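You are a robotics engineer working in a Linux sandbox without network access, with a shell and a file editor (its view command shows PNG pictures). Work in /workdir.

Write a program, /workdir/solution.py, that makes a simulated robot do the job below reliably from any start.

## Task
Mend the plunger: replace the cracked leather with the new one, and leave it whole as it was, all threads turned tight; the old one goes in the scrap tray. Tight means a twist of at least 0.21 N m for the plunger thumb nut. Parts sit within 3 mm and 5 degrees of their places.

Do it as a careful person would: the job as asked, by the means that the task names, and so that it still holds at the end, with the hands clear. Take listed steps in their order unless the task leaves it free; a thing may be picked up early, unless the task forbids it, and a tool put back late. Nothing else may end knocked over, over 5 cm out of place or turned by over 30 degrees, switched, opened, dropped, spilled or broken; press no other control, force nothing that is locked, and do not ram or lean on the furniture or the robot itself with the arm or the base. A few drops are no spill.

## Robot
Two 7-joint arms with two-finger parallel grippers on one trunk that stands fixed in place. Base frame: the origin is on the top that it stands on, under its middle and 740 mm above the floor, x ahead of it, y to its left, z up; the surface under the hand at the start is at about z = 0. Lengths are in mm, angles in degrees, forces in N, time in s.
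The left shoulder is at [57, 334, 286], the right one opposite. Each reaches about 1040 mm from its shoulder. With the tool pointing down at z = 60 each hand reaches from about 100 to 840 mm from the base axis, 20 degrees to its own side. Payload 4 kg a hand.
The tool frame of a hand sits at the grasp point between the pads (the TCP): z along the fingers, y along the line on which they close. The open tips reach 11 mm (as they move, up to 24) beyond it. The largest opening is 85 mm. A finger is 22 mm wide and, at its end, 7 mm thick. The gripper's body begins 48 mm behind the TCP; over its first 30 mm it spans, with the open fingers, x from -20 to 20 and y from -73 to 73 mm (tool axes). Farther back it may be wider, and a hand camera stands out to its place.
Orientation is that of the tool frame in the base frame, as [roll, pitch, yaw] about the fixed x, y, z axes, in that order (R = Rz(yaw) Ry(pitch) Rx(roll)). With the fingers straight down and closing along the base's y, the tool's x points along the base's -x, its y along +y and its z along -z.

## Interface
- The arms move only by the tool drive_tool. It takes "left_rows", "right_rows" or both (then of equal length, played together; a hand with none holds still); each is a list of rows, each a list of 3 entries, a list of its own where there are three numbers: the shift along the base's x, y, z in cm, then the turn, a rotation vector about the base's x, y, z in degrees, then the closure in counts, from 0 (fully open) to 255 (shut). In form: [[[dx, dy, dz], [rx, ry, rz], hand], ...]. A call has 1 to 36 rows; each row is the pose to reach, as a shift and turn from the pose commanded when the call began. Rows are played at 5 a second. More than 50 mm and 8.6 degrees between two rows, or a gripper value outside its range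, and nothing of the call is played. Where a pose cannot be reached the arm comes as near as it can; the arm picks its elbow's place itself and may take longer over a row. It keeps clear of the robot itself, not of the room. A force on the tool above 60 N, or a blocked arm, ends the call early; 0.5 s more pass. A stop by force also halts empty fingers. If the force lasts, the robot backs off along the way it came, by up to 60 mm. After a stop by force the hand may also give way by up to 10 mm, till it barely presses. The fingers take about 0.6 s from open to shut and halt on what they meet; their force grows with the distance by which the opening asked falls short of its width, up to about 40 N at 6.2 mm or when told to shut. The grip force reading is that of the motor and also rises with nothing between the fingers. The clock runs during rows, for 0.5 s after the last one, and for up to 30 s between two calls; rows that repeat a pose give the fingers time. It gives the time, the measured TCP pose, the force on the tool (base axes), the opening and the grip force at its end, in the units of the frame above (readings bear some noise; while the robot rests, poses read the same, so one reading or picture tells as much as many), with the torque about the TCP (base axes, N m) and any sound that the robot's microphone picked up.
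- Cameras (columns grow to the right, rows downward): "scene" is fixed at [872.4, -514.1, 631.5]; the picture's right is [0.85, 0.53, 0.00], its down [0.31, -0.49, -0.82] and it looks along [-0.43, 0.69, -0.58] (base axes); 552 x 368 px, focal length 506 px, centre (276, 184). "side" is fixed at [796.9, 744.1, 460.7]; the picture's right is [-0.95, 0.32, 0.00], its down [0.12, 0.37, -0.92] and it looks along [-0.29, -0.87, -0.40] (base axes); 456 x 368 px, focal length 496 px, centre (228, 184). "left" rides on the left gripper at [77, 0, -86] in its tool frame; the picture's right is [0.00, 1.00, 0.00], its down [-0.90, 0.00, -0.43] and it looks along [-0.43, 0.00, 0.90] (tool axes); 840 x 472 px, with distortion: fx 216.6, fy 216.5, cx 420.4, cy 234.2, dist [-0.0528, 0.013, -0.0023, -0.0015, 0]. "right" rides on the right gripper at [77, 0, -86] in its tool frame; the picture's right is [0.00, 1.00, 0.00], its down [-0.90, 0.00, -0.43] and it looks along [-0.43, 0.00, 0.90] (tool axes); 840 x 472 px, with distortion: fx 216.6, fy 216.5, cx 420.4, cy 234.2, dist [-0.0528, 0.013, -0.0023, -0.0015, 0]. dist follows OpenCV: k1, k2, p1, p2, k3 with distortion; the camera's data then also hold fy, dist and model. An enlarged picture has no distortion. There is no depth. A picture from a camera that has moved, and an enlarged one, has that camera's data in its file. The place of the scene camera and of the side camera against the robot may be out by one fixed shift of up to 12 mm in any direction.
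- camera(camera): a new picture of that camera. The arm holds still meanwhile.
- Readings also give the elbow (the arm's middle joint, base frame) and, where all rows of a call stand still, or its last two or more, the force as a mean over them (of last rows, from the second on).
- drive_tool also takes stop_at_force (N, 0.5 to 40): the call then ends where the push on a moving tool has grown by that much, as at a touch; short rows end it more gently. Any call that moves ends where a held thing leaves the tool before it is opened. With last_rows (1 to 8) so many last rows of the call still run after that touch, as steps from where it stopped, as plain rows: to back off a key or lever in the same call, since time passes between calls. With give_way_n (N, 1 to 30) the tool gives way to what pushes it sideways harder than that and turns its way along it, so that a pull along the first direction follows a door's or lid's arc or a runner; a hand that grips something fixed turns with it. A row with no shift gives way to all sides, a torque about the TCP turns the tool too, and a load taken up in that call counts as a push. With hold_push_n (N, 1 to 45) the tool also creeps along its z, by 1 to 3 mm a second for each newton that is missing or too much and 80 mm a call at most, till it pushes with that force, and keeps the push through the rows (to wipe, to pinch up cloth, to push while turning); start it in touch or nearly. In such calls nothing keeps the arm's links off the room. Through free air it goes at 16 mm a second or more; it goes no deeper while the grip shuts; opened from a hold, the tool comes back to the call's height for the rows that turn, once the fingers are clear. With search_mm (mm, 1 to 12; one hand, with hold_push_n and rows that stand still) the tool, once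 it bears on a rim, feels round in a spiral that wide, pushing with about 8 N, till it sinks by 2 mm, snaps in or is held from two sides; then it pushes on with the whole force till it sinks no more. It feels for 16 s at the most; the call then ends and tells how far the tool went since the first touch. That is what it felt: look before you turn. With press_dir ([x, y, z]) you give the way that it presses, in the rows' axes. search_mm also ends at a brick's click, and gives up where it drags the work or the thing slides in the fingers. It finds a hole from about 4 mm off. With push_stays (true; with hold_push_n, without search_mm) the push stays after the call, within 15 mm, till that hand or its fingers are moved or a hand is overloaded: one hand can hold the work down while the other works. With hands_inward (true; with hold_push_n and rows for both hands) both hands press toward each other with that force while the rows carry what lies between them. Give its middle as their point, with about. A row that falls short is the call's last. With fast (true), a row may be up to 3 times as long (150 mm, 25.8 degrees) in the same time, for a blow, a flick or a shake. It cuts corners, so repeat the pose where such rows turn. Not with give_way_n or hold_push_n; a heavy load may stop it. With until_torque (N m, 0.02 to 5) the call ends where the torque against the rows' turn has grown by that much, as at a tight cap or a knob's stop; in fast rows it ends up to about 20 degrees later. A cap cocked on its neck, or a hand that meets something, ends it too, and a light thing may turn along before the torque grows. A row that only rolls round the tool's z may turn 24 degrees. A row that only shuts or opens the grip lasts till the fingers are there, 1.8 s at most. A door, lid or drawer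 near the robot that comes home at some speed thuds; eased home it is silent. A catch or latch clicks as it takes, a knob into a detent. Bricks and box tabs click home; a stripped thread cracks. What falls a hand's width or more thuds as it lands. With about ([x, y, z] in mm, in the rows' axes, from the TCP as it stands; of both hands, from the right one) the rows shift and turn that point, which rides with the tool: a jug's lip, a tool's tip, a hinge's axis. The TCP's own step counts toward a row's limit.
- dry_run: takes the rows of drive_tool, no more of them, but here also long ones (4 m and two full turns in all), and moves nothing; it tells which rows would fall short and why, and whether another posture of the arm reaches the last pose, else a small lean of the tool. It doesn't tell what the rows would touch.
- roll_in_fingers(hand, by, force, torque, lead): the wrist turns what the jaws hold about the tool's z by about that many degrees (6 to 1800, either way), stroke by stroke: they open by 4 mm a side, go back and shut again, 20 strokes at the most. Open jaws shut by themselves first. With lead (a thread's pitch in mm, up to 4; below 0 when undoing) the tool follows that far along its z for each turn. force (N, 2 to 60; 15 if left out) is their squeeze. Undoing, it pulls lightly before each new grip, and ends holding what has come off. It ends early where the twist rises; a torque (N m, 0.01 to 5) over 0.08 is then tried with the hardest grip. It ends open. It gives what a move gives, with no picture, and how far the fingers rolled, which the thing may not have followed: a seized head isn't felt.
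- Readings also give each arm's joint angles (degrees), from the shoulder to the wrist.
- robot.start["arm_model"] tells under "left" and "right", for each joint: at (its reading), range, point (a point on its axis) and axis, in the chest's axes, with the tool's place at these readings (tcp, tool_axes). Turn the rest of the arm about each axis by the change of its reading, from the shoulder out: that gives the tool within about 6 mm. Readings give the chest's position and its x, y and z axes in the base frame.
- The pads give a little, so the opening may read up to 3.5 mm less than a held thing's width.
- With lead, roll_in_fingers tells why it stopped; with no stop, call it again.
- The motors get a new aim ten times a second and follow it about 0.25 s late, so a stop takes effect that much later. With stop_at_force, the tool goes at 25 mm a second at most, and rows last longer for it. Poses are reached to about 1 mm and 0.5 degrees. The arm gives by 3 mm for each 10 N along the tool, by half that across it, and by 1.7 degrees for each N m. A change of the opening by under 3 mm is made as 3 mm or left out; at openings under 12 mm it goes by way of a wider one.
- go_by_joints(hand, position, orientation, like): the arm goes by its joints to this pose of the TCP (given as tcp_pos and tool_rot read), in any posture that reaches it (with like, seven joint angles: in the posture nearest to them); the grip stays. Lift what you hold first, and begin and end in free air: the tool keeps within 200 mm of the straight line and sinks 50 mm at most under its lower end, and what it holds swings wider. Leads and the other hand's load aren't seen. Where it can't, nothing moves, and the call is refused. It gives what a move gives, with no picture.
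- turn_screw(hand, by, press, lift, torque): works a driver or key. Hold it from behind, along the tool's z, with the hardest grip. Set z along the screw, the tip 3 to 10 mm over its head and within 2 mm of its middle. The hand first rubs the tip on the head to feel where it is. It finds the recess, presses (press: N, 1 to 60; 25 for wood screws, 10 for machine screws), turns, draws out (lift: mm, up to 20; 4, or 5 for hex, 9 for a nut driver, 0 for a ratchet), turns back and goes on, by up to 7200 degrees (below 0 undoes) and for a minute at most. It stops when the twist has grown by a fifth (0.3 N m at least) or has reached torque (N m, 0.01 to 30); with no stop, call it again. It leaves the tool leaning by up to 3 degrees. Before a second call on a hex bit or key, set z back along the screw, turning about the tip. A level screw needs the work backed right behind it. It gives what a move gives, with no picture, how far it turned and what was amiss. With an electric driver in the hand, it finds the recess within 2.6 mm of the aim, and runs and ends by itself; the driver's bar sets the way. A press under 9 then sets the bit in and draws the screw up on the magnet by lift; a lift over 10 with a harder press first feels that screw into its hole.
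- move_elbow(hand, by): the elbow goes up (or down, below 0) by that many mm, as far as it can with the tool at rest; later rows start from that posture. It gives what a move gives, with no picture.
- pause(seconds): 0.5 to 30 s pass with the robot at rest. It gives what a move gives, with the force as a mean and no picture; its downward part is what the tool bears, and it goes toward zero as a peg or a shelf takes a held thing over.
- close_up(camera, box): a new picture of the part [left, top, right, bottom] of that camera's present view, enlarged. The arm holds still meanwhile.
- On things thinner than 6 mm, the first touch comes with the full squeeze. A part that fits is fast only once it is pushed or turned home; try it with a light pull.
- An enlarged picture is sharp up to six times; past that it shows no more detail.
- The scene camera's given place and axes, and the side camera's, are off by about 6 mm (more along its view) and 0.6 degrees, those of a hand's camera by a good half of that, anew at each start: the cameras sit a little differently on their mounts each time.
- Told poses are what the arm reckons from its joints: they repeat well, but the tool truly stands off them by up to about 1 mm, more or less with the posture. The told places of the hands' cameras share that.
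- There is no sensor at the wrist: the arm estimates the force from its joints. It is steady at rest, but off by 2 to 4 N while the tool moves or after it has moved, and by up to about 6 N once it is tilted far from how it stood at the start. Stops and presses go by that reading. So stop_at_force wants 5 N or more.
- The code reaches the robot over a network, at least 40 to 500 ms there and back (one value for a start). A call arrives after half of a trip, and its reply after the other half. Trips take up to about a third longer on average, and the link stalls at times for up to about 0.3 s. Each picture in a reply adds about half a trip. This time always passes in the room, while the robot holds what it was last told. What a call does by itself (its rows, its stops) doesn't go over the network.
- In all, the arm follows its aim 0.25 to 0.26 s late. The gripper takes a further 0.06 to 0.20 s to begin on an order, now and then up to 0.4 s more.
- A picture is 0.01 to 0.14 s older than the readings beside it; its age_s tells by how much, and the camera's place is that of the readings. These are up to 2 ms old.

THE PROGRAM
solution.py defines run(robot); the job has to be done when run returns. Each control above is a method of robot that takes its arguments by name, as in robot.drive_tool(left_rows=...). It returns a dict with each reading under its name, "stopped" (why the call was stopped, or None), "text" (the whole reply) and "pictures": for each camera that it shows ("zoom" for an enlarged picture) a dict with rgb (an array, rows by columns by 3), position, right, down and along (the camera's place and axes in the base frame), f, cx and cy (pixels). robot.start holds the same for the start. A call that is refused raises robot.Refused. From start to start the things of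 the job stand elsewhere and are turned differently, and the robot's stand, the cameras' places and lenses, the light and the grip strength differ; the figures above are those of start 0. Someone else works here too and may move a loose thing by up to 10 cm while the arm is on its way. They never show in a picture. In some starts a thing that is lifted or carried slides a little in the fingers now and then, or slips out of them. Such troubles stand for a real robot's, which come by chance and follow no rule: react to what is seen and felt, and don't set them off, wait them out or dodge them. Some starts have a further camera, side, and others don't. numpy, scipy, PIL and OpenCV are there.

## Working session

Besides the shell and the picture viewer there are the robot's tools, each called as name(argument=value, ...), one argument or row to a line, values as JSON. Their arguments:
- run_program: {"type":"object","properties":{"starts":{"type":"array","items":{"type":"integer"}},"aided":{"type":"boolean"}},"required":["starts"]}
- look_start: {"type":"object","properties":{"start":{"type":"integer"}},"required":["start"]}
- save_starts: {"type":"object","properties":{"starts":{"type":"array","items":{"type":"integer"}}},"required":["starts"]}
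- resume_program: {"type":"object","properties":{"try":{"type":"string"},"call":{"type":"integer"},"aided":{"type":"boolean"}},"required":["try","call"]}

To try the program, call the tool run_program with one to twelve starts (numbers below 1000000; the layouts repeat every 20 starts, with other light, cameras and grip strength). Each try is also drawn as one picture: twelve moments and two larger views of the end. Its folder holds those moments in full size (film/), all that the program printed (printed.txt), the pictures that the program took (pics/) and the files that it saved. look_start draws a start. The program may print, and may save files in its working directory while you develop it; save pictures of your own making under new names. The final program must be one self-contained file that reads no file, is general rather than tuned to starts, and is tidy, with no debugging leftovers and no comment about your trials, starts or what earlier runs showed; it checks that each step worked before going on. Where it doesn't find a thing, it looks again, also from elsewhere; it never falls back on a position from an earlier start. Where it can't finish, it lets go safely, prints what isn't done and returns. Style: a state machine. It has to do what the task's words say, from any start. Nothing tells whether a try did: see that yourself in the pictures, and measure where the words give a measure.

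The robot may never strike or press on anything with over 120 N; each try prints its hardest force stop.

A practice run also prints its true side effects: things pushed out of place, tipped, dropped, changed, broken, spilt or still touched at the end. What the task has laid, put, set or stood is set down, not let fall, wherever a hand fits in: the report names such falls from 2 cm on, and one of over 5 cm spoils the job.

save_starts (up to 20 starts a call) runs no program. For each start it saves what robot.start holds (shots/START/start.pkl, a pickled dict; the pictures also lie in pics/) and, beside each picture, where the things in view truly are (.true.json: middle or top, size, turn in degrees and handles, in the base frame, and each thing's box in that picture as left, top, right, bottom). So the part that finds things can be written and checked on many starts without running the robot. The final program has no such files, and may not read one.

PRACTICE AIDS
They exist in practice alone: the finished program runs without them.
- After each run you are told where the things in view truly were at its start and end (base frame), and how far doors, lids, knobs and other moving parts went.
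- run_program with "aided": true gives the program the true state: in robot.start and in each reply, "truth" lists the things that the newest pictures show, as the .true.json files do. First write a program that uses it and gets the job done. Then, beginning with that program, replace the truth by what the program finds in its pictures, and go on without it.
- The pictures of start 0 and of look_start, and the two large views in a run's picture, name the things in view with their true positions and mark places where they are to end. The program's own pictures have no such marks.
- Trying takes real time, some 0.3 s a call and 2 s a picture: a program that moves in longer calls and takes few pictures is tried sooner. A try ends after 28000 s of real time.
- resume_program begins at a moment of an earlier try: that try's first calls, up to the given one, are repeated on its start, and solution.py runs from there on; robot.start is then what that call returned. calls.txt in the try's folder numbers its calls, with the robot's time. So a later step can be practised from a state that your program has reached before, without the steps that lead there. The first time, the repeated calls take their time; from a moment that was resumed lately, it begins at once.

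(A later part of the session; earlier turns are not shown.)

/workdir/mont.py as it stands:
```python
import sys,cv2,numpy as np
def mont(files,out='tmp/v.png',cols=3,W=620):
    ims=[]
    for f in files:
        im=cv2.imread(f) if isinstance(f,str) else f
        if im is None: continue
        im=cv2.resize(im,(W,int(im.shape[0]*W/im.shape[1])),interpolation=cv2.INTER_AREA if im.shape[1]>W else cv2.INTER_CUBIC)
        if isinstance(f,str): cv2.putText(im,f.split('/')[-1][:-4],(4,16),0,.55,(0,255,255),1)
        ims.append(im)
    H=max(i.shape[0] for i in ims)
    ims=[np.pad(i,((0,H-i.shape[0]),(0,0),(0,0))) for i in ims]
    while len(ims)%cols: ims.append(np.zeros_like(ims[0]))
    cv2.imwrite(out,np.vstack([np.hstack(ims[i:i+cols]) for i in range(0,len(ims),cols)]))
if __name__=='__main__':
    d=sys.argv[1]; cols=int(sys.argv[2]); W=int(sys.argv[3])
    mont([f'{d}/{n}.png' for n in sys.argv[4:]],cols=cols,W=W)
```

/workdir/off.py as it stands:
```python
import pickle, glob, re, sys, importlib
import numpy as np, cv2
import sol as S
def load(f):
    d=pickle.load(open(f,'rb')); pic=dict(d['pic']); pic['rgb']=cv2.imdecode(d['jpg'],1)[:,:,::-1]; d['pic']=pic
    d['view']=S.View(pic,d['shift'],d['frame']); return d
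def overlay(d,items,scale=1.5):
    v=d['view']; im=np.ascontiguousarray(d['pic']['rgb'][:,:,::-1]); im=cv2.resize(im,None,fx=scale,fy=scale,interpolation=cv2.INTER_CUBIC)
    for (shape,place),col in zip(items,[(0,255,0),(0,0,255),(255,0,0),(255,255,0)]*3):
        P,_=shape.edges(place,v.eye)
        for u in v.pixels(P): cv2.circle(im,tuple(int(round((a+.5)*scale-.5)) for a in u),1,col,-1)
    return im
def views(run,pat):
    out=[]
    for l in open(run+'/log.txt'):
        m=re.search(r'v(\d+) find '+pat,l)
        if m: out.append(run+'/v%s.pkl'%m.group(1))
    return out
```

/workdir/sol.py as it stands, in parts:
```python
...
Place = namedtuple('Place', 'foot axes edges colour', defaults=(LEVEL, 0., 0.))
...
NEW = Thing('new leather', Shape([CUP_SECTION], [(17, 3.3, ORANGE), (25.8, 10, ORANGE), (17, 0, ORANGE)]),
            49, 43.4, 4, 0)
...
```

run_program(
  starts=[61,66,69,78,74,76,72,73,62,63,65,67],
  aided=true,
)

```text
start 61: the program ran to its end; ended at 1000 s after 412 calls; force stops 0; side effects: none; picture: runs/019_start61/film.png
truly, at the start (base frame, mm): plunger body middle [555.0, 44.0, 53.0], turned 75.0 degrees; new leather middle [469.0, -180.0, 14.0], turned -157.0 degrees; iron spreader middle [553.0, 38.0, 74.0], turned 75.0 degrees; plunger thumb nut middle [553.0, 38.0, 94.0], turned 75.0 degrees; cracked leather middle [553.0, 38.0, 66.0], turned 75.0 degrees; scrap top [498.0, 233.0, 13.0], turned 89.0 degrees; scrap tray middle [498.0, 233.0, 23.0], turned 89.0 degrees; plunger work board middle [526.0, 68.0, 5.0], turned 89.0 degrees; plunger leaflet middle [208.0, 58.0, 133.0], turned 94.0 degrees
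truly, at the end (base frame, mm): plunger body middle [555.0, 44.0, 53.0], turned 75.0 degrees; new leather middle [553.0, 38.0, 66.0], turned -98.0 degrees; iron spreader middle [553.0, 38.0, 74.0], turned -138.0 degrees; plunger thumb nut middle [553.0, 38.0, 94.0], turned 103.0 degrees; cracked leather middle [498.0, 233.0, 22.0], turned 63.0 degrees; scrap top [498.0, 234.0, 13.0], turned 89.0 degrees; scrap tray middle [498.0, 234.0, 23.0], turned 89.0 degrees
Setback in "fit": the plunger cannot be made out
Setback in "fetch": the new leather cannot be made out
The plunger is mended: new leather in, nut tight, cracked leather in the scrap tray.

start 66: the program ran to its end; ended at 1008 s after 426 calls; force stops 0; side effects: none; picture: runs/019_start66/film.png
truly, at the start (base frame, mm): plunger body middle [504.0, 1.0, 53.0], turned 114.0 degrees; new leather middle [504.0, -219.0, 15.0], turned -55.0 degrees; iron spreader middle [507.0, -5.0, 74.0], turned 114.0 degrees; plunger thumb nut middle [507.0, -5.0, 94.0], turned 114.0 degrees; cracked leather middle [507.0, -5.0, 66.0], turned 114.0 degrees; scrap top [469.0, 184.0, 13.0], turned 91.0 degrees; scrap tray middle [469.0, 184.0, 23.0], turned 91.0 degrees; plunger work board middle [501.0, 20.0, 5.0], turned 91.0 degrees; plunger leaflet middle [203.0, 23.0, 133.0], turned 94.0 degrees
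truly, at the end (base frame, mm): plunger body middle [504.0, 2.0, 53.0], turned 114.0 degrees; new leather middle [507.0, -4.0, 66.0], turned -108.0 degrees; iron spreader middle [506.0, -4.0, 74.0], turned -14.0 degrees; plunger thumb nut middle [507.0, -4.0, 94.0], turned -119.0 degrees; cracked leather middle [471.0, 189.0, 22.0], turned 148.0 degrees; scrap top [469.0, 185.0, 13.0], turned 91.0 degrees; scrap tray middle [469.0, 185.0, 23.0], turned 91.0 degrees
Setback in "unscrew": the nut is not between the fingers
Setback in "scrap": the cracked leather did not come to stand where it should
Setback in "fit": the plunger cannot be made out
Setback in "fetch": the new leather cannot be made out
Setback in "inspect": the cracked leather is not in the tray
Setback in "scrap": the cracked leather did not come to stand where it should
Setback in "scrap": the cracked leather did not come to stand where it should
Setback in "scrap": the cracked leather did not come to stand where it should
The plunger is mended: new leather in, nut tight, cracked leather in the scrap tray.

start 69: the program ran to its end; ended at 853 s after 305 calls; force stops 0; side effects: none; picture: runs/019_start69/film.png
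truly, at the start (base frame, mm): plunger body middle [533.0, 38.0, 53.0], turned 113.0 degrees; new leather middle [557.0, -164.0, 16.0], turned -23.0 degrees; iron spreader middle [536.0, 32.0, 74.0], turned 113.0 degrees; plunger thumb nut middle [536.0, 32.0, 94.0], turned 113.0 degrees; cracked leather middle [536.0, 32.0, 66.0], turned 113.0 degrees; scrap top [471.0, 227.0, 13.0], turned 100.0 degrees; scrap tray middle [471.0, 227.0, 23.0], turned 100.0 degrees; plunger work board middle [529.0, 69.0, 5.0], turned 100.0 degrees; plunger leaflet middle [212.0, 13.0, 133.0], turned 96.0 degrees
truly, at the end (base frame, mm): plunger body middle [533.0, 38.0, 53.0], turned 113.0 degrees; new leather middle [536.0, 32.0, 66.0], turned -84.0 degrees; iron spreader middle [536.0, 32.0, 74.0], turned 150.0 degrees; plunger thumb nut middle [536.0, 32.0, 94.0], turned 46.0 degrees; cracked leather middle [472.0, 227.0, 22.0], turned 129.0 degrees; scrap top [471.0, 226.0, 13.0], turned 100.0 degrees; scrap tray middle [471.0, 226.0, 23.0], turned 100.0 degrees
Setback in "fit": the plunger bears nothing
Setback in "fetch": the new leather cannot be made out
The plunger is mended: new leather in, nut tight, cracked leather in the scrap tray.

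start 78: the program ran to its end; ended at 1255 s after 586 calls; force stops 0; side effects: none; picture: runs/019_start78/film.png
truly, at the start (base frame, mm): plunger body middle [605.0, 116.0, 53.0], turned 83.0 degrees; new leather middle [496.0, -154.0, 14.0], turned 18.0 degrees; iron spreader middle [604.0, 109.0, 74.0], turned 83.0 degrees; plunger thumb nut middle [604.0, 109.0, 94.0], turned 83.0 degrees; cracked leather middle [604.0, 109.0, 66.0], turned 83.0 degrees; scrap top [485.0, 67.0, 13.0], turned 83.0 degrees; plunger leaflet middle [246.0, -30.0, 133.0], turned 93.0 degrees; scrap tray middle [485.0, 67.0, 23.0], turned 83.0 degrees; plunger work board middle [548.0, 88.0, 5.0], turned 83.0 degrees
truly, at the end (base frame, mm): plunger body middle [606.0, 116.0, 53.0], turned 83.0 degrees; new leather middle [610.0, 107.0, 69.0], turned 174.0 degrees; iron spreader middle [588.0, -31.0, 22.0], turned -131.0 degrees; plunger thumb nut middle [506.0, 177.0, 16.0], turned 113.0 degrees; cracked leather middle [488.0, 64.0, 22.0], turned 53.0 degrees; scrap top [485.0, 67.0, 13.0], turned 83.0 degrees
Setback in "fit": the plunger bears nothing
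Setback in "fetch": the new leather cannot be made out
Setback in "fetch": the new leather cannot be made out
Setback in "fetch": the new leather cannot be made out
Setback in "fetch": the new leather cannot be made out
Setback in "fetch": the new leather cannot be made out
Setback in "fetch": the new leather cannot be made out
Not done: the new leather is not fitted; the spreader is not fitted; the thumb nut is not fitted; the nut is not tight.

start 74: the program ran to its end; ended at 621 s after 246 calls; force stops 0; side effects: none; picture: runs/019_start74/film.png
truly, at the start (base frame, mm): plunger body middle [622.0, -166.0, 53.0], turned 26.0 degrees; new leather middle [457.0, -87.0, 18.0], turned -127.0 degrees; iron spreader middle [616.0, -169.0, 74.0], turned 26.0 degrees; plunger thumb nut middle [616.0, -169.0, 94.0], turned 26.0 degrees; cracked leather middle [616.0, -169.0, 66.0], turned 26.0 degrees; scrap top [805.0, -138.0, 13.0], turned -1.0 degrees; plunger leaflet middle [693.0, 149.0, 133.0], turned 15.0 degrees; plunger work board middle [640.0, -166.0, 5.0], turned -1.0 degrees; scrap tray middle [805.0, -138.0, 23.0], turned -1.0 degrees
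truly, at the end (base frame, mm): plunger body middle [622.0, -166.0, 53.0], turned 26.0 degrees; new leather middle [457.0, -87.0, 18.0], turned -127.0 degrees; iron spreader middle [700.0, -252.0, 22.0], turned 20.0 degrees; plunger thumb nut middle [564.0, -74.0, 16.0], turned 33.0 degrees; cracked leather middle [808.0, -139.0, 22.0], turned 19.0 degrees; scrap top [805.0, -138.0, 13.0], turned -1.0 degrees
Setback in "unscrew": the nut is not between the fingers
Setback in "unscrew": the nut is not between the fingers
Setback in "pull_spreader": stopped in row 7 (right hand): the held thing left the tool; the commanded pose is now the measured one
Setback in "scrap": the cracked leather did not come to stand where it should
Setback in "scrap": the cracked leather did not come to stand where it should
Setback in "scrap": the cracked leather did not come to stand where it should
Setback in "scrap": the cracked leather did not come to stand where it should
Setback in "scrap": the cracked leather did not come to stand where it should
Setback in "scrap": the cracked leather is not in the tray
Not done: the new leather is not fitted; the spreader is not fitted; the thumb nut is not fitted; the nut is not tight; the cracked leather is not in the scrap tray.

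start 76: the program ran to its end; ended at 575 s after 185 calls; force stops 0; side effects: none; picture: runs/019_start76/film.png
truly, at the start (base frame, mm): plunger body middle [694.0, -160.0, 53.0], turned -11.0 degrees; new leather middle [521.0, -194.0, 18.0], turned -152.0 degrees; iron spreader middle [688.0, -159.0, 74.0], turned -11.0 degrees; plunger thumb nut middle [688.0, -159.0, 94.0], turned -11.0 degrees; cracked leather middle [688.0, -159.0, 66.0], turned -11.0 degrees; scrap top [832.0, -115.0, 13.0], turned 5.0 degrees; plunger work board middle [670.0, -161.0, 5.0], turned 5.0 degrees; plunger leaflet middle [721.0, 151.0, 133.0], turned 0.0 degrees
truly, at the end (base frame, mm): plunger body middle [694.0, -160.0, 53.0], turned -11.0 degrees; new leather middle [521.0, -194.0, 18.0], turned -152.0 degrees; iron spreader middle [689.0, -158.0, 75.0], turned -13.0 degrees; plunger thumb nut middle [627.0, -255.0, 16.0], turned -30.0 degrees; cracked leather middle [689.0, -158.0, 67.0], turned -12.0 degrees; scrap top [832.0, -115.0, 13.0], turned 5.0 degrees
Setback in "pull_spreader": the left hand fell short of its aim
Setback in "pull_spreader": the left hand fell short of its aim
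Setback in "pull_spreader": the left hand fell short of its aim
Setback in "pull_spreader": the left hand fell short of its aim
Setback in "pull_spreader": the left hand fell short of its aim
Setback in "pull_spreader": the left hand fell short of its aim
Not done: the new leather is not fitted; the spreader is not fitted; the thumb nut is not fitted; the nut is not tight; the cracked leather is not in the scrap tray.

start 72: the program ran to its end; ended at 1052 s after 597 calls; force stops 0; side effects: none; picture: runs/019_start72/film.png
truly, at the start (base frame, mm): plunger body middle [559.0, -99.0, 53.0], turned 87.0 degrees; new leather middle [386.0, -193.0, 18.0], turned 85.0 degrees; iron spreader middle [559.0, -105.0, 74.0], turned 87.0 degrees; plunger thumb nut middle [559.0, -105.0, 94.0], turned 87.0 degrees; cracked leather middle [559.0, -105.0, 66.0], turned 87.0 degrees; scrap top [411.0, -8.0, 13.0], turned -12.0 degrees; plunger work board middle [522.0, 5.0, 5.0], turned 81.0 degrees; scrap tray middle [411.0, -8.0, 23.0], turned -12.0 degrees; plunger leaflet middle [196.0, 22.0, 133.0], turned 88.0 degrees
truly, at the end (base frame, mm): plunger body middle [560.0, -99.0, 53.0], turned 87.0 degrees; new leather middle [564.0, -103.0, 69.0], turned 87.0 degrees; iron spreader middle [583.0, 36.0, 22.0], turned 92.0 degrees; plunger thumb nut middle [450.0, -126.0, 16.0], turned 44.0 degrees; cracked leather middle [415.0, -6.0, 22.0], turned 96.0 degrees; scrap top [412.0, -8.0, 13.0], turned -12.0 degrees
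Setback in "fit": the plunger bears nothing
Setback in "fetch": the new leather cannot be made out
Setback in "fetch": the new leather cannot be made out
Setback in "fetch": the new leather cannot be made out
Setback in "fetch": the new leather cannot be made out
Setback in "fetch": the new leather cannot be made out
Setback in "fetch": the new leather cannot be made out
Not done: the new leather is not fitted; the spreader is not fitted; the thumb nut is not fitted; the nut is not tight.

start 73: the program ran to its end; ended at 1128 s after 613 calls; force stops 0; side effects: none; picture: runs/019_start73/film.png
truly, at the start (base frame, mm): plunger body middle [585.0, 100.0, 53.0], turned 88.0 degrees; new leather middle [472.0, -134.0, 18.0], turned -105.0 degrees; iron spreader middle [585.0, 93.0, 74.0], turned 88.0 degrees; plunger thumb nut middle [585.0, 93.0, 94.0], turned 88.0 degrees; cracked leather middle [585.0, 93.0, 66.0], turned 88.0 degrees; scrap top [455.0, 82.0, 13.0], turned -114.0 degrees; plunger leaflet middle [241.0, 19.0, 133.0], turned 93.0 degrees; scrap tray middle [455.0, 82.0, 23.0], turned -114.0 degrees; plunger work board middle [528.0, 75.0, 5.0], turned 88.0 degrees
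truly, at the end (base frame, mm): plunger body middle [585.0, 100.0, 53.0], turned 88.0 degrees; new leather middle [589.0, 92.0, 69.0], turned -85.0 degrees; iron spreader middle [586.0, -36.0, 22.0], turned -73.0 degrees; plunger thumb nut middle [590.0, 231.0, 16.0], turned 160.0 degrees; cracked leather middle [458.0, 74.0, 22.0], turned 50.0 degrees; scrap top [454.0, 82.0, 13.0], turned -114.0 degrees
Setback in "park": stopped in row 11 (left hand): the held thing left the tool; the commanded pose is now the measured one
Setback in "fit": the plunger cannot be made out
Setback in "fetch": the new leather cannot be made out
Setback in "fetch": the new leather cannot be made out
Setback in "fetch": the new leather cannot be made out
Setback in "fetch": the new leather cannot be made out
Setback in "fetch": the new leather cannot be made out
Setback in "fetch": the new leather cannot be made out
Not done: the new leather is not fitted; the spreader is not fitted; the thumb nut is not fitted; the nut is not tight.

start 62: the program ran to its end; ended at 605 s after 265 calls; force stops 0; side effects: none; picture: runs/019_start62/film.png
truly, at the start (base frame, mm): plunger body middle [449.0, -17.0, 53.0], turned 78.0 degrees; new leather middle [512.0, -166.0, 18.0], turned 29.0 degrees; iron spreader middle [447.0, -23.0, 74.0], turned 78.0 degrees; plunger thumb nut middle [447.0, -23.0, 94.0], turned 78.0 degrees; cracked leather middle [447.0, -23.0, 66.0], turned 78.0 degrees; scrap top [438.0, 176.0, 13.0], turned 92.0 degrees; scrap tray middle [438.0, 176.0, 23.0], turned 92.0 degrees; plunger leaflet middle [205.0, 34.0, 133.0], turned 93.0 degrees; plunger work board middle [474.0, 12.0, 5.0], turned 92.0 degrees
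truly, at the end (base frame, mm): plunger body middle [448.0, -17.0, 53.0], turned 78.0 degrees; new leather middle [451.0, -21.0, 69.0], turned 48.0 degrees; iron spreader middle [415.0, -160.0, 22.0], turned -176.0 degrees; plunger thumb nut middle [553.0, -43.0, 16.0], turned 74.0 degrees; cracked leather middle [441.0, 177.0, 22.0], turned 82.0 degrees; scrap top [438.0, 178.0, 13.0], turned 92.0 degrees; scrap tray middle [438.0, 178.0, 23.0], turned 92.0 degrees
Setback in "unscrew": the nut is not between the fingers
Setback in "scrap": the cracked leather did not come to stand where it should
Setback in "fit": the plunger cannot be made out
Setback in "recover": the plunger cannot be made out
Setback in "recover": the plunger cannot be made out
Setback in "recover": the plunger cannot be made out
Setback in "recover": the plunger cannot be made out
Setback in "recover": the plunger cannot be made out
Setback in "recover": the plunger cannot be made out
Not done: the spreader is not fitted; the thumb nut is not fitted; the nut is not tight.

start 63: the program ran to its end; ended at 1294 s after 602 calls; force stops 0; side effects: none; picture: runs/019_start63/film.png
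truly, at the start (base frame, mm): plunger body middle [563.0, -36.0, 53.0], turned 90.0 degrees; new leather middle [519.0, -153.0, 18.0], turned -115.0 degrees; iron spreader middle [563.0, -42.0, 74.0], turned 90.0 degrees; plunger thumb nut middle [563.0, -42.0, 94.0], turned 90.0 degrees; cracked leather middle [563.0, -42.0, 66.0], turned 90.0 degrees; scrap top [491.0, 167.0, 13.0], turned 88.0 degrees; scrap tray middle [491.0, 167.0, 23.0], turned 88.0 degrees; plunger leaflet middle [265.0, 1.0, 133.0], turned 91.0 degrees; plunger work board middle [517.0, 1.0, 5.0], turned 88.0 degrees
truly, at the end (base frame, mm): plunger body middle [564.0, -35.0, 53.0], turned 90.0 degrees; new leather middle [568.0, -42.0, 69.0], turned -116.0 degrees; iron spreader middle [451.0, 47.0, 22.0], turned -146.0 degrees; plunger thumb nut middle [454.0, -34.0, 16.0], turned 143.0 degrees; cracked leather middle [492.0, 169.0, 22.0], turned 99.0 degrees; scrap top [491.0, 167.0, 13.0], turned 88.0 degrees; scrap tray middle [491.0, 167.0, 23.0], turned 88.0 degrees
Setback in "unscrew": the thumb nut cannot be made out in the fingers
Setback in "fit": the plunger bears nothing
Setback in "fetch": the new leather cannot be made out
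Setback in "fetch": the new leather cannot be made out
Setback in "fetch": the new leather cannot be made out
Setback in "fetch": the new leather cannot be made out
Setback in "fetch": the new leather cannot be made out
Setback in "fetch": the new leather cannot be made out
Not done: the new leather is not fitted; the spreader is not fitted; the thumb nut is not fitted; the nut is not tight.

start 65: the program ran to its end; ended at 576 s after 180 calls; force stops 0; side effects: pl worn is still touched; picture: runs/019_start65/film.png
truly, at the start (base frame, mm): plunger body middle [508.0, -14.0, 53.0], turned 124.0 degrees; new leather middle [534.0, -212.0, 18.0], turned -18.0 degrees; iron spreader middle [511.0, -19.0, 74.0], turned 124.0 degrees; plunger thumb nut middle [511.0, -19.0, 94.0], turned 124.0 degrees; cracked leather middle [511.0, -19.0, 66.0], turned 124.0 degrees; scrap top [487.0, 160.0, 13.0], turned 90.0 degrees; scrap tray middle [487.0, 160.0, 23.0], turned 90.0 degrees; plunger leaflet middle [236.0, 10.0, 133.0], turned 103.0 degrees; plunger work board middle [518.0, -4.0, 5.0], turned 90.0 degrees
truly, at the end (base frame, mm): plunger body middle [508.0, -14.0, 53.0], turned 124.0 degrees; new leather middle [534.0, -213.0, 18.0], turned -18.0 degrees; iron spreader middle [432.0, -103.0, 22.0], turned -145.0 degrees; plunger thumb nut middle [605.0, 34.0, 16.0], turned -163.0 degrees; cracked leather middle [400.0, -380.0, 362.0], turned 80.0 degrees; scrap top [487.0, 160.0, 13.0], turned 90.0 degrees; scrap tray middle [487.0, 160.0, 23.0], turned 90.0 degrees
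Setback in "unscrew": the thumb nut cannot be made out in the fingers
Setback in "scrap": the cracked leather did not come to stand where it should
Setback in "scrap": the cracked leather did not come to stand where it should
Setback in "scrap": the cracked leather did not come to stand where it should
Setback in "scrap": the cracked leather did not come to stand where it should
Setback in "scrap": the cracked leather did not come to stand where it should
Setback in "scrap": the cracked leather did not come to stand where it should
While letting go: the cracked leather did not come to stand where it should
Not done: the new leather is not fitted; the spreader is not fitted; the thumb nut is not fitted; the nut is not tight; the cracked leather is not in the scrap tray.

start 67: the program ran to its end; ended at 1173 s after 470 calls; force stops 0; side effects: none; picture: runs/019_start67/film.png
truly, at the start (base frame, mm): plunger body middle [507.0, 46.0, 53.0], turned 99.0 degrees; new leather middle [469.0, -127.0, 18.0], turned -76.0 degrees; iron spreader middle [508.0, 39.0, 74.0], turned 99.0 degrees; plunger thumb nut middle [508.0, 39.0, 94.0], turned 99.0 degrees; cracked leather middle [508.0, 39.0, 66.0], turned 99.0 degrees; scrap top [482.0, 222.0, 13.0], turned 91.0 degrees; scrap tray middle [482.0, 222.0, 23.0], turned 91.0 degrees; plunger work board middle [514.0, 57.0, 5.0], turned 91.0 degrees; plunger leaflet middle [211.0, 29.0, 133.0], turned 104.0 degrees
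truly, at the end (base frame, mm): plunger body middle [507.0, 45.0, 53.0], turned 99.0 degrees; new leather middle [513.0, 35.0, 69.0], turned -61.0 degrees; iron spreader middle [564.0, -94.0, 22.0], turned -129.0 degrees; plunger thumb nut middle [610.0, 72.0, 16.0], turned 74.0 degrees; cracked leather middle [484.0, 220.0, 22.0], turned 90.0 degrees; scrap top [482.0, 222.0, 13.0], turned 91.0 degrees; scrap tray middle [482.0, 222.0, 23.0], turned 91.0 degrees
Setback in "fit": the plunger cannot be made out
Setback in "recover": the plunger cannot be made out
Setback in "recover": the plunger cannot be made out
Setback in "fetch": the new leather cannot be made out
Setback in "fetch": the new leather cannot be made out
Setback in "recover": the plunger cannot be made out
Setback in "fetch": the new leather cannot be made out
Setback in "recover": the plunger cannot be made out
Setback in "recover": the plunger cannot be made out
Setback in "recover": the plunger cannot be made out
Not done: the new leather is not fitted; the spreader is not fitted; the thumb nut is not fitted; the nut is not tight.
```

```bash
cd /workdir; cat > lg.sh <<'EOF'
#!/bin/bash
# lg.sh run start pattern nth after
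f=runs/$1_start$2/log.txt
n=$(grep -n -E "$3" $f | sed -n "${4:-1}p" | cut -d: -f1)
sed -n "$((n-${6:-0})),$((n+${5:-30}))p" $f | sed -e 's/the commanded pose now.*//' -e 's/; the commanded pose is now.*//' -e 's/stopped in row/row/' -e 's/the force on the tool changed by as much as was asked/TOUCH/' -e 's/\.0\([],]\)/\1/g' -e 's/, /,/g' | cut -c1-${W:-260}
EOF
chmod +x lg.sh; ./lg.sh 019 63 "STATE fit" 1 32; ./lg.sh 019 69 "STATE fit" 1 22
```

```text
 450.2 STATE fit call 141 [] new leather
 450.2   v142 find new leather [-5.6,-0.4,33.3] axis [0.04,-0.01,-1] e0.56 c1.00 err [-3.9,-1.9,-7.8] 0
 450.2   hold [-4.1,-0.4,31.9] [0,0,-1] e0.47
 453.1     #143 driv r [457.2,-132.7,143.1] [180,-0,36] F [-0.8,-1,-0.2] Tz -0.15 o 48.1 g 14.0 j [19,29,-9,101,5,49,5]  
 454.8     #144 driv r [523.4,-64.5,142.7] [-180,0,30] F [-2.4,-1.4,0.7] Tz -0.12 o 48.1 g 13.8 j [25,39,-6,81,4,59,-3]  
 454.8   see True [563.1,-41.7,58] ['0:0.88/0.98']
 456.8     #146 driv r [566.6,-40.2,134.8] [-180,0,30] F [-0.4,-1.2,1.4] Tz -0.01 o 48.1 g 13.4 j [26,45,-6,69,5,64,-2]  
 456.8   v147 find new leather [-5.9,-0.6,33.3] axis [0.04,-0.01,-1] e0.55 c1.00 err [-3.6,-1.4,-7] 1
 456.8   hold [-4.6,-0.7,32.2] [0,0,-1] e0.46
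 458.3     #148 driv r [567.9,-40.4,134.8] [-180,0,30] F [-0.9,0.6,0.3] Tz -0.09 o 48.1 g 13.4 j [26,46,-6,69,5,64,-2]  
 459.4     #149 driv r [567.2,-39.9,135.7] [-180,0,30] F [0.1,-1.3,-0.1] Tz -0.12 o 48.1 g 13.4 j [26,45,-6,69,4,64,-3]  
 459.4   v150 find new leather [-5.5,-0.8,33] axis [0.04,-0.01,-1] e0.57 c1.00 err [-3.7,-1.7,-6.9] 1
 459.4   hold [-4.2,-0.8,31.7] [0,0,-1] e0.47
 461.0     #151 driv r [567.1,-40,134.3] [-180,0,30] F [0.3,-0.4,0.3] Tz -0.13 o 48.1 g 13.2 j [26,46,-6,69,4,64,-3]  
 461.0   v152 find new leather [-5.6,-1,33] axis [0.04,-0.01,-1] e0.56 c1.00 err [-4,-1.7,-7.3] 1
 461.0   hold [-4.2,-1,31.5] [0,0,-1] e0.46
 465.7     #153 driv r [568.1,-40.6,87] [-180,0,30] F [-0.2,-0.1,5.1] Tz -0.02 o 48.5 g 14.3 j [26,49,-6,72,5,58,-3]  
 467.4     #154 driv r [567.5,-40.8,85.6] [180,-0,30] F [-1,-0.9,1.7] Tz -0.09 o 62.3 g 0.1 j [26,49,-5,72,5,58,-3]  
 468.9     #155 driv r [567.5,-40.9,134.2] [180,-0,30] F [0.3,0.3,1.4] Tz -0.06 o 62.3 g 0.0 j [26,45,-6,70,5,64,-2]  
 470.1     #156 driv r [563.2,-41.2,137.8] [180,-0,30] F [0.4,-1.2,0.3] Tz -0.05 o 62.3 g 0.1 j [26,45,-6,70,5,64,-3]  
 470.1   stack [] [563.5,-41.2,58] ['0:0.59/0.54','1:0.45/1.00'] shift [-0.2,3.7,0.2]
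 470.1   SETBACK fit the plunger bears nothing {'new leather': ([568,-41,69],7),'iron spreader': ([450,47,22],0),'plunger thumb nut': ([454,-34,16],0),'cracked leather': ([491,169,22],0),'scrap tray': ([491,167,23],0)} ['1:0.45/1.00','0:0.59/0.54']
 470.1 STATE recover call 157 [] None
 472.1     #158 driv r [563.4,-41.3,137.7] [180,-0,30] F [0.5,-1.1,0.3] Tz -0.06 o 72.4 g 0.0 j [26,45,-6,70,5,64,-3]  
 472.1   stack [] [563.6,-41.3,58] ['0:0.58/0.59','1:0.46/1.00'] shift [-0.2,3.7,0.2]
 472.1 STATE fetch call 159 [] None
 474.7     #160 driv r [545.6,-51.3,380] [180,-0,30] F [-0.1,-1.5,-0.1] Tz -0.2 o 72.4 g 0.0 j [27,37,-6,40,4,102,-1]  
 479.0     #161 go_b r [400.4,-380.2,379.9] [-180,0,-7] F [1.4,0.9,1.9] Tz -0.11 o 72.4 g 0.1 j [-48,7,-45,87,5,87,-4]  
 479.0   v162 find new leather [538.5,-2.6,10.4] axis [0.15,-0.06,0.99] e0.71 c1.00 err [-28.3,37.9,-50.3] 7
 483.3     #163 driv r [548.4,-6.6,135] [179,9,-26] F [-1.8,-0.6,0.3] Tz -0.17 o 72.4 g 0.0 j [14,55,-36,60,21,76,-70]  
 484.6     #164 driv r [549.2,-7,84.1] [179,9,-26] F [-1.1,0.1,1] Tz -0.09 o 72.4 g 0.0 j [14,58,-34,63,22,70,-70]  
 484.6   v165 find new leather [543.6,-29.7,33.5] axis [-0.64,0.77,0.07] e0.35 c0.84 err [-29.8,17.7,-34.9] 7
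 486.7     #166 driv r [549.2,-7,135.6] [180,9,-26] F [0.4,-0.5,0.9] Tz -0.19 o 72.4 g 0.0 j [14,55,-36,60,21,76,-70]  
 420.5 STATE fit call 134 [] new leather
 420.5   v135 find new leather [-3.9,-0.9,31.1] axis [0.04,0.01,-1] e0.48 c1.00 err [-0.7,-2.7,-6.2] 20
 420.5   hold [-3.8,-0.9,31.6] [0,-0,-1] e0.43
 423.4     #136 driv r [556.9,-172.2,149] [180,-20,99] F [0,0.7,-1] Tz -0.04 o 47.9 g 15.7 j [-15,43,-36,86,5,55,82]  
 426.4     #137 driv r [499,3.3,142.4] [-180,-0,37] F [1.4,-0.3,0.5] Tz -0.04 o 47.9 g 16.5 j [32,41,-7,78,5,60,-3]  
 426.4   see True [534.8,30.8,58] ['0:0.90/0.93']
 428.3     #139 driv r [538.8,32,134.2] [-180,-0,37] F [0.3,0.5,-0.3] Tz 0.07 o 47.9 g 15.9 j [33,48,-7,65,5,66,-3]  
 429.3     #140 driv r [538.6,32,134.2] [180,0,37] F [0.4,1.1,0] Tz 0.0 o 47.9 g 16.4 j [33,48,-7,65,5,67,-3]  
 430.4     #141 driv r [538.7,31.9,134.3] [180,0,37] F [0.6,1,-0.1] Tz -0.01 o 47.9 g 16.1 j [33,48,-7,65,5,67,-3]  
 431.4     #142 driv r [538.2,33,135.1] [-180,-0,37] F [0.9,0.7,-0.4] Tz 0.13 o 47.9 g 15.6 j [33,47,-7,65,5,66,-3]  
 431.4   v143 find new leather [-5.5,0.6,34.2] axis [0.05,-0,-1] e0.56 c1.00 err [-4.5,-3.4,-7.7] 0
 431.4   hold [-3.7,0.6,32.2] [0,-0,-1] e0.44
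 432.9     #144 driv r [537.4,34,135.6] [-180,-0,37] F [0.7,1.3,-0.9] Tz 0.04 o 47.9 g 15.9 j [33,47,-7,65,5,66,-3]  
 433.9     #145 driv r [537.3,33.7,135] [180,0,37] F [1,1.2,0.3] Tz 0.07 o 47.9 g 15.2 j [34,48,-7,65,5,67,-3]  
 433.9   v146 find new leather [-5.6,0.3,34.5] axis [0.05,-0,-1] e0.55 c1.00 err [-4.7,-3.8,-8.1] 1
 433.9   hold [-4,0.3,33.1] [0,-0,-1] e0.45
 435.3     #147 driv r [537.5,33.6,136.1] [180,0,37] F [0.6,1.6,-0.6] Tz -0.02 o 47.9 g 15.6 j [34,48,-7,65,5,67,-3]  
 435.3   v148 find new leather [-5.6,0.1,34.1] axis [0.05,-0,-1] e0.55 c1.00 err [-4.6,-3.7,-7.6] 0
 435.3   hold [-3.7,0.1,32] [0,-0,-1] e0.44
 436.8     #149 driv r [537.3,32.6,134.9] [-180,-0,37] F [0.7,1.2,-1.3] Tz 0.03 o 47.9 g 16.2 j [33,47,-7,65,5,66,-3]  
 437.8     #150 driv r [537.4,32.7,134.7] [-180,-0,37] F [0.5,1.3,-1.5] Tz 0.02 o 47.9 g 16.0 j [33,47,-7,65,5,66,-3]  
 438.8     #151 driv r [537.7,33.1,134.7] [-180,-0,37] F [0.9,0.7,-1.3] Tz 0.1 o 47.9 g 16.2 j [33,48,-7,65,5,66,-3]  
 438.8   v152 find new leather [-5.4,0.3,33.8] axis [0.05,-0,-1] e0.55 c1.00 err [-5,-4.1,-7.8] 0
```

```bash
cd /workdir; ./lg.sh 019 63 "STATE fetch" 1 24; cat > t4.py <<'EOF'
from off import *
from mont import mont
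ims=[]
for f in ('runs/019_start63/v142.pkl','runs/019_start63/v152.pkl','runs/019_start69/v143.pkl','runs/019_start63/v157.pkl'):
    d=load(f); t=d['truth']['new leather']; o,A=d['frame']
    p=S.Place((np.array(t['centre'])-8.4*S.UP-o)@A,A.T)
    ims.append(overlay(d,[(S.NEW.shape,p)]))
mont(ims[:4],'tmp/v.png',2,900)
EOF
python3 t4.py
```

```text
 417.7 STATE fetch call 121 [] None
 419.3     #122 driv r [492.2,167.6,133.4] [180,-0,39] F [-0.9,-0.8,0.8] Tz -0.06 o 58.3 g 0.2 j [46,57,-6,46,6,76,-12]  
 423.6     #123 driv r [520.9,-153.5,135.1] [-178,-2,-79] F [-0.3,0.1,1] Tz -0.05 o 73.2 g 0.1 j [36,35,22,93,-13,52,-88]  
 424.9     #124 driv r [522.3,-153.2,81.7] [-178,-2,-79] F [-1.1,-0.7,1.4] Tz -0.09 o 73.2 g 0.0 j [35,40,21,96,-15,45,-87]  
 424.9   v125 find new leather [493.8,-148.6,30.2] axis [0.86,0.5,0.05] e0.17 c0.27 err [44.1,-11.4,12.6] 0
 427.2     #126 driv r [521.4,-153.3,134.4] [-178,-2,-79] F [0.1,-0.2,0.3] Tz -0.03 o 73.2 g 0.1 j [36,35,22,93,-13,52,-88]  
 431.0     #127 driv r [452.8,-181.5,239.7] [-180,-0,21] F [-0.8,-0.8,0.5] Tz -0.1 o 73.2 g 0.1 j [19,18,-1,96,0,64,0]  
 431.0   v128 find new leather [458.5,-133.8,8.5] axis [-0.08,0.02,1] e0.83 c1.00 err [0.9,-0.6,-1.1] 0
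 433.7     #129 driv r [452.6,-132,134.9] [180,-4,-13] F [-0.2,-0.8,1.4] Tz -0.21 o 73.2 g 0.1 j [33,27,6,106,0,43,-41]  
 435.1     #130 driv r [452.7,-132.3,83.5] [180,-4,-13] F [-0.4,0,1.2] Tz -0.17 o 73.2 g 0.2 j [33,32,6,109,0,35,-40]  
 435.1   v131 find new leather [457.6,-132.7,9.4] axis [-0,0,1] e0.89 c1.00 err [0.6,0.3,-0.2] 0
 437.5     #132 driv r [452.7,-132.3,134.4] [180,-4,-13] F [-0.4,-1.1,0.4] Tz -0.15 o 73.2 g 0.0 j [33,27,6,106,0,43,-40]  
 440.0     #133 driv r [458,-132.4,133.6] [180,0,37] F [-0.5,-1.3,1.3] Tz -0.05 o 73.2 g 0.0 j [20,30,-8,101,5,49,4]  
 441.3     #134 driv r [457.6,-133.1,84] [180,0,37] F [-0.9,-0.6,1.3] Tz -0.05 o 73.2 g 0.1 j [20,35,-7,104,7,41,4]  
 441.3   v135 find new leather [457.4,-132.7,9.3] axis [-0,0,1] e0.92 c1.00 err [0.3,0.3,-0.3] 0
 443.6     #136 driv r [457.2,-133,64.1] [-180,0,37] F [-0.3,-0.2,1.3] Tz -0.08 o 73.2 g 0.1 j [21,37,-7,105,7,38,3]  
 444.7     #137 driv r [457.4,-133,64.4] [180,0,36] F [-0.3,-0.1,1.3] Tz -0.09 o 73.2 g 0.0 j [21,37,-7,105,7,38,3]  
 447.2     #138 driv r [457.7,-132,34.3] [180,0,37] F [-0.6,-1,1.3] Tz -0.15 o 73.2 g 0.0 j [21,40,-6,106,8,33,3]  
 448.9     #139 driv r [458,-132.5,35] [180,-0,36] F [-0.8,-0.2,2.4] Tz -0.08 o 48.5 g 13.7 j [21,40,-6,106,8,32,3]  
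 450.2     #140 driv r [457.5,-132.3,49.1] [180,-0,36] F [-0.8,-1.2,-0.9] Tz -0.15 o 48.5 g 13.5 j [21,38,-7,106,7,35,3]  
 450.2   v141 find new leather [-5.7,-0.4,33.3] axis [0.04,-0.01,-1] e0.58 c1.00 err [-3.9,-1.9,-7.8] 0
 450.2   hold [-4.1,-0.4,31.7] [0,0,-1] e0.49
 450.2 STATE fit call 141 [] new leather
 450.2   v142 find new leather [-5.6,-0.4,33.3] axis [0.04,-0.01,-1] e0.56 c1.00 err [-3.9,-1.9,-7.8] 0
 450.2   hold [-4.1,-0.4,31.9] [0,0,-1] e0.47
```

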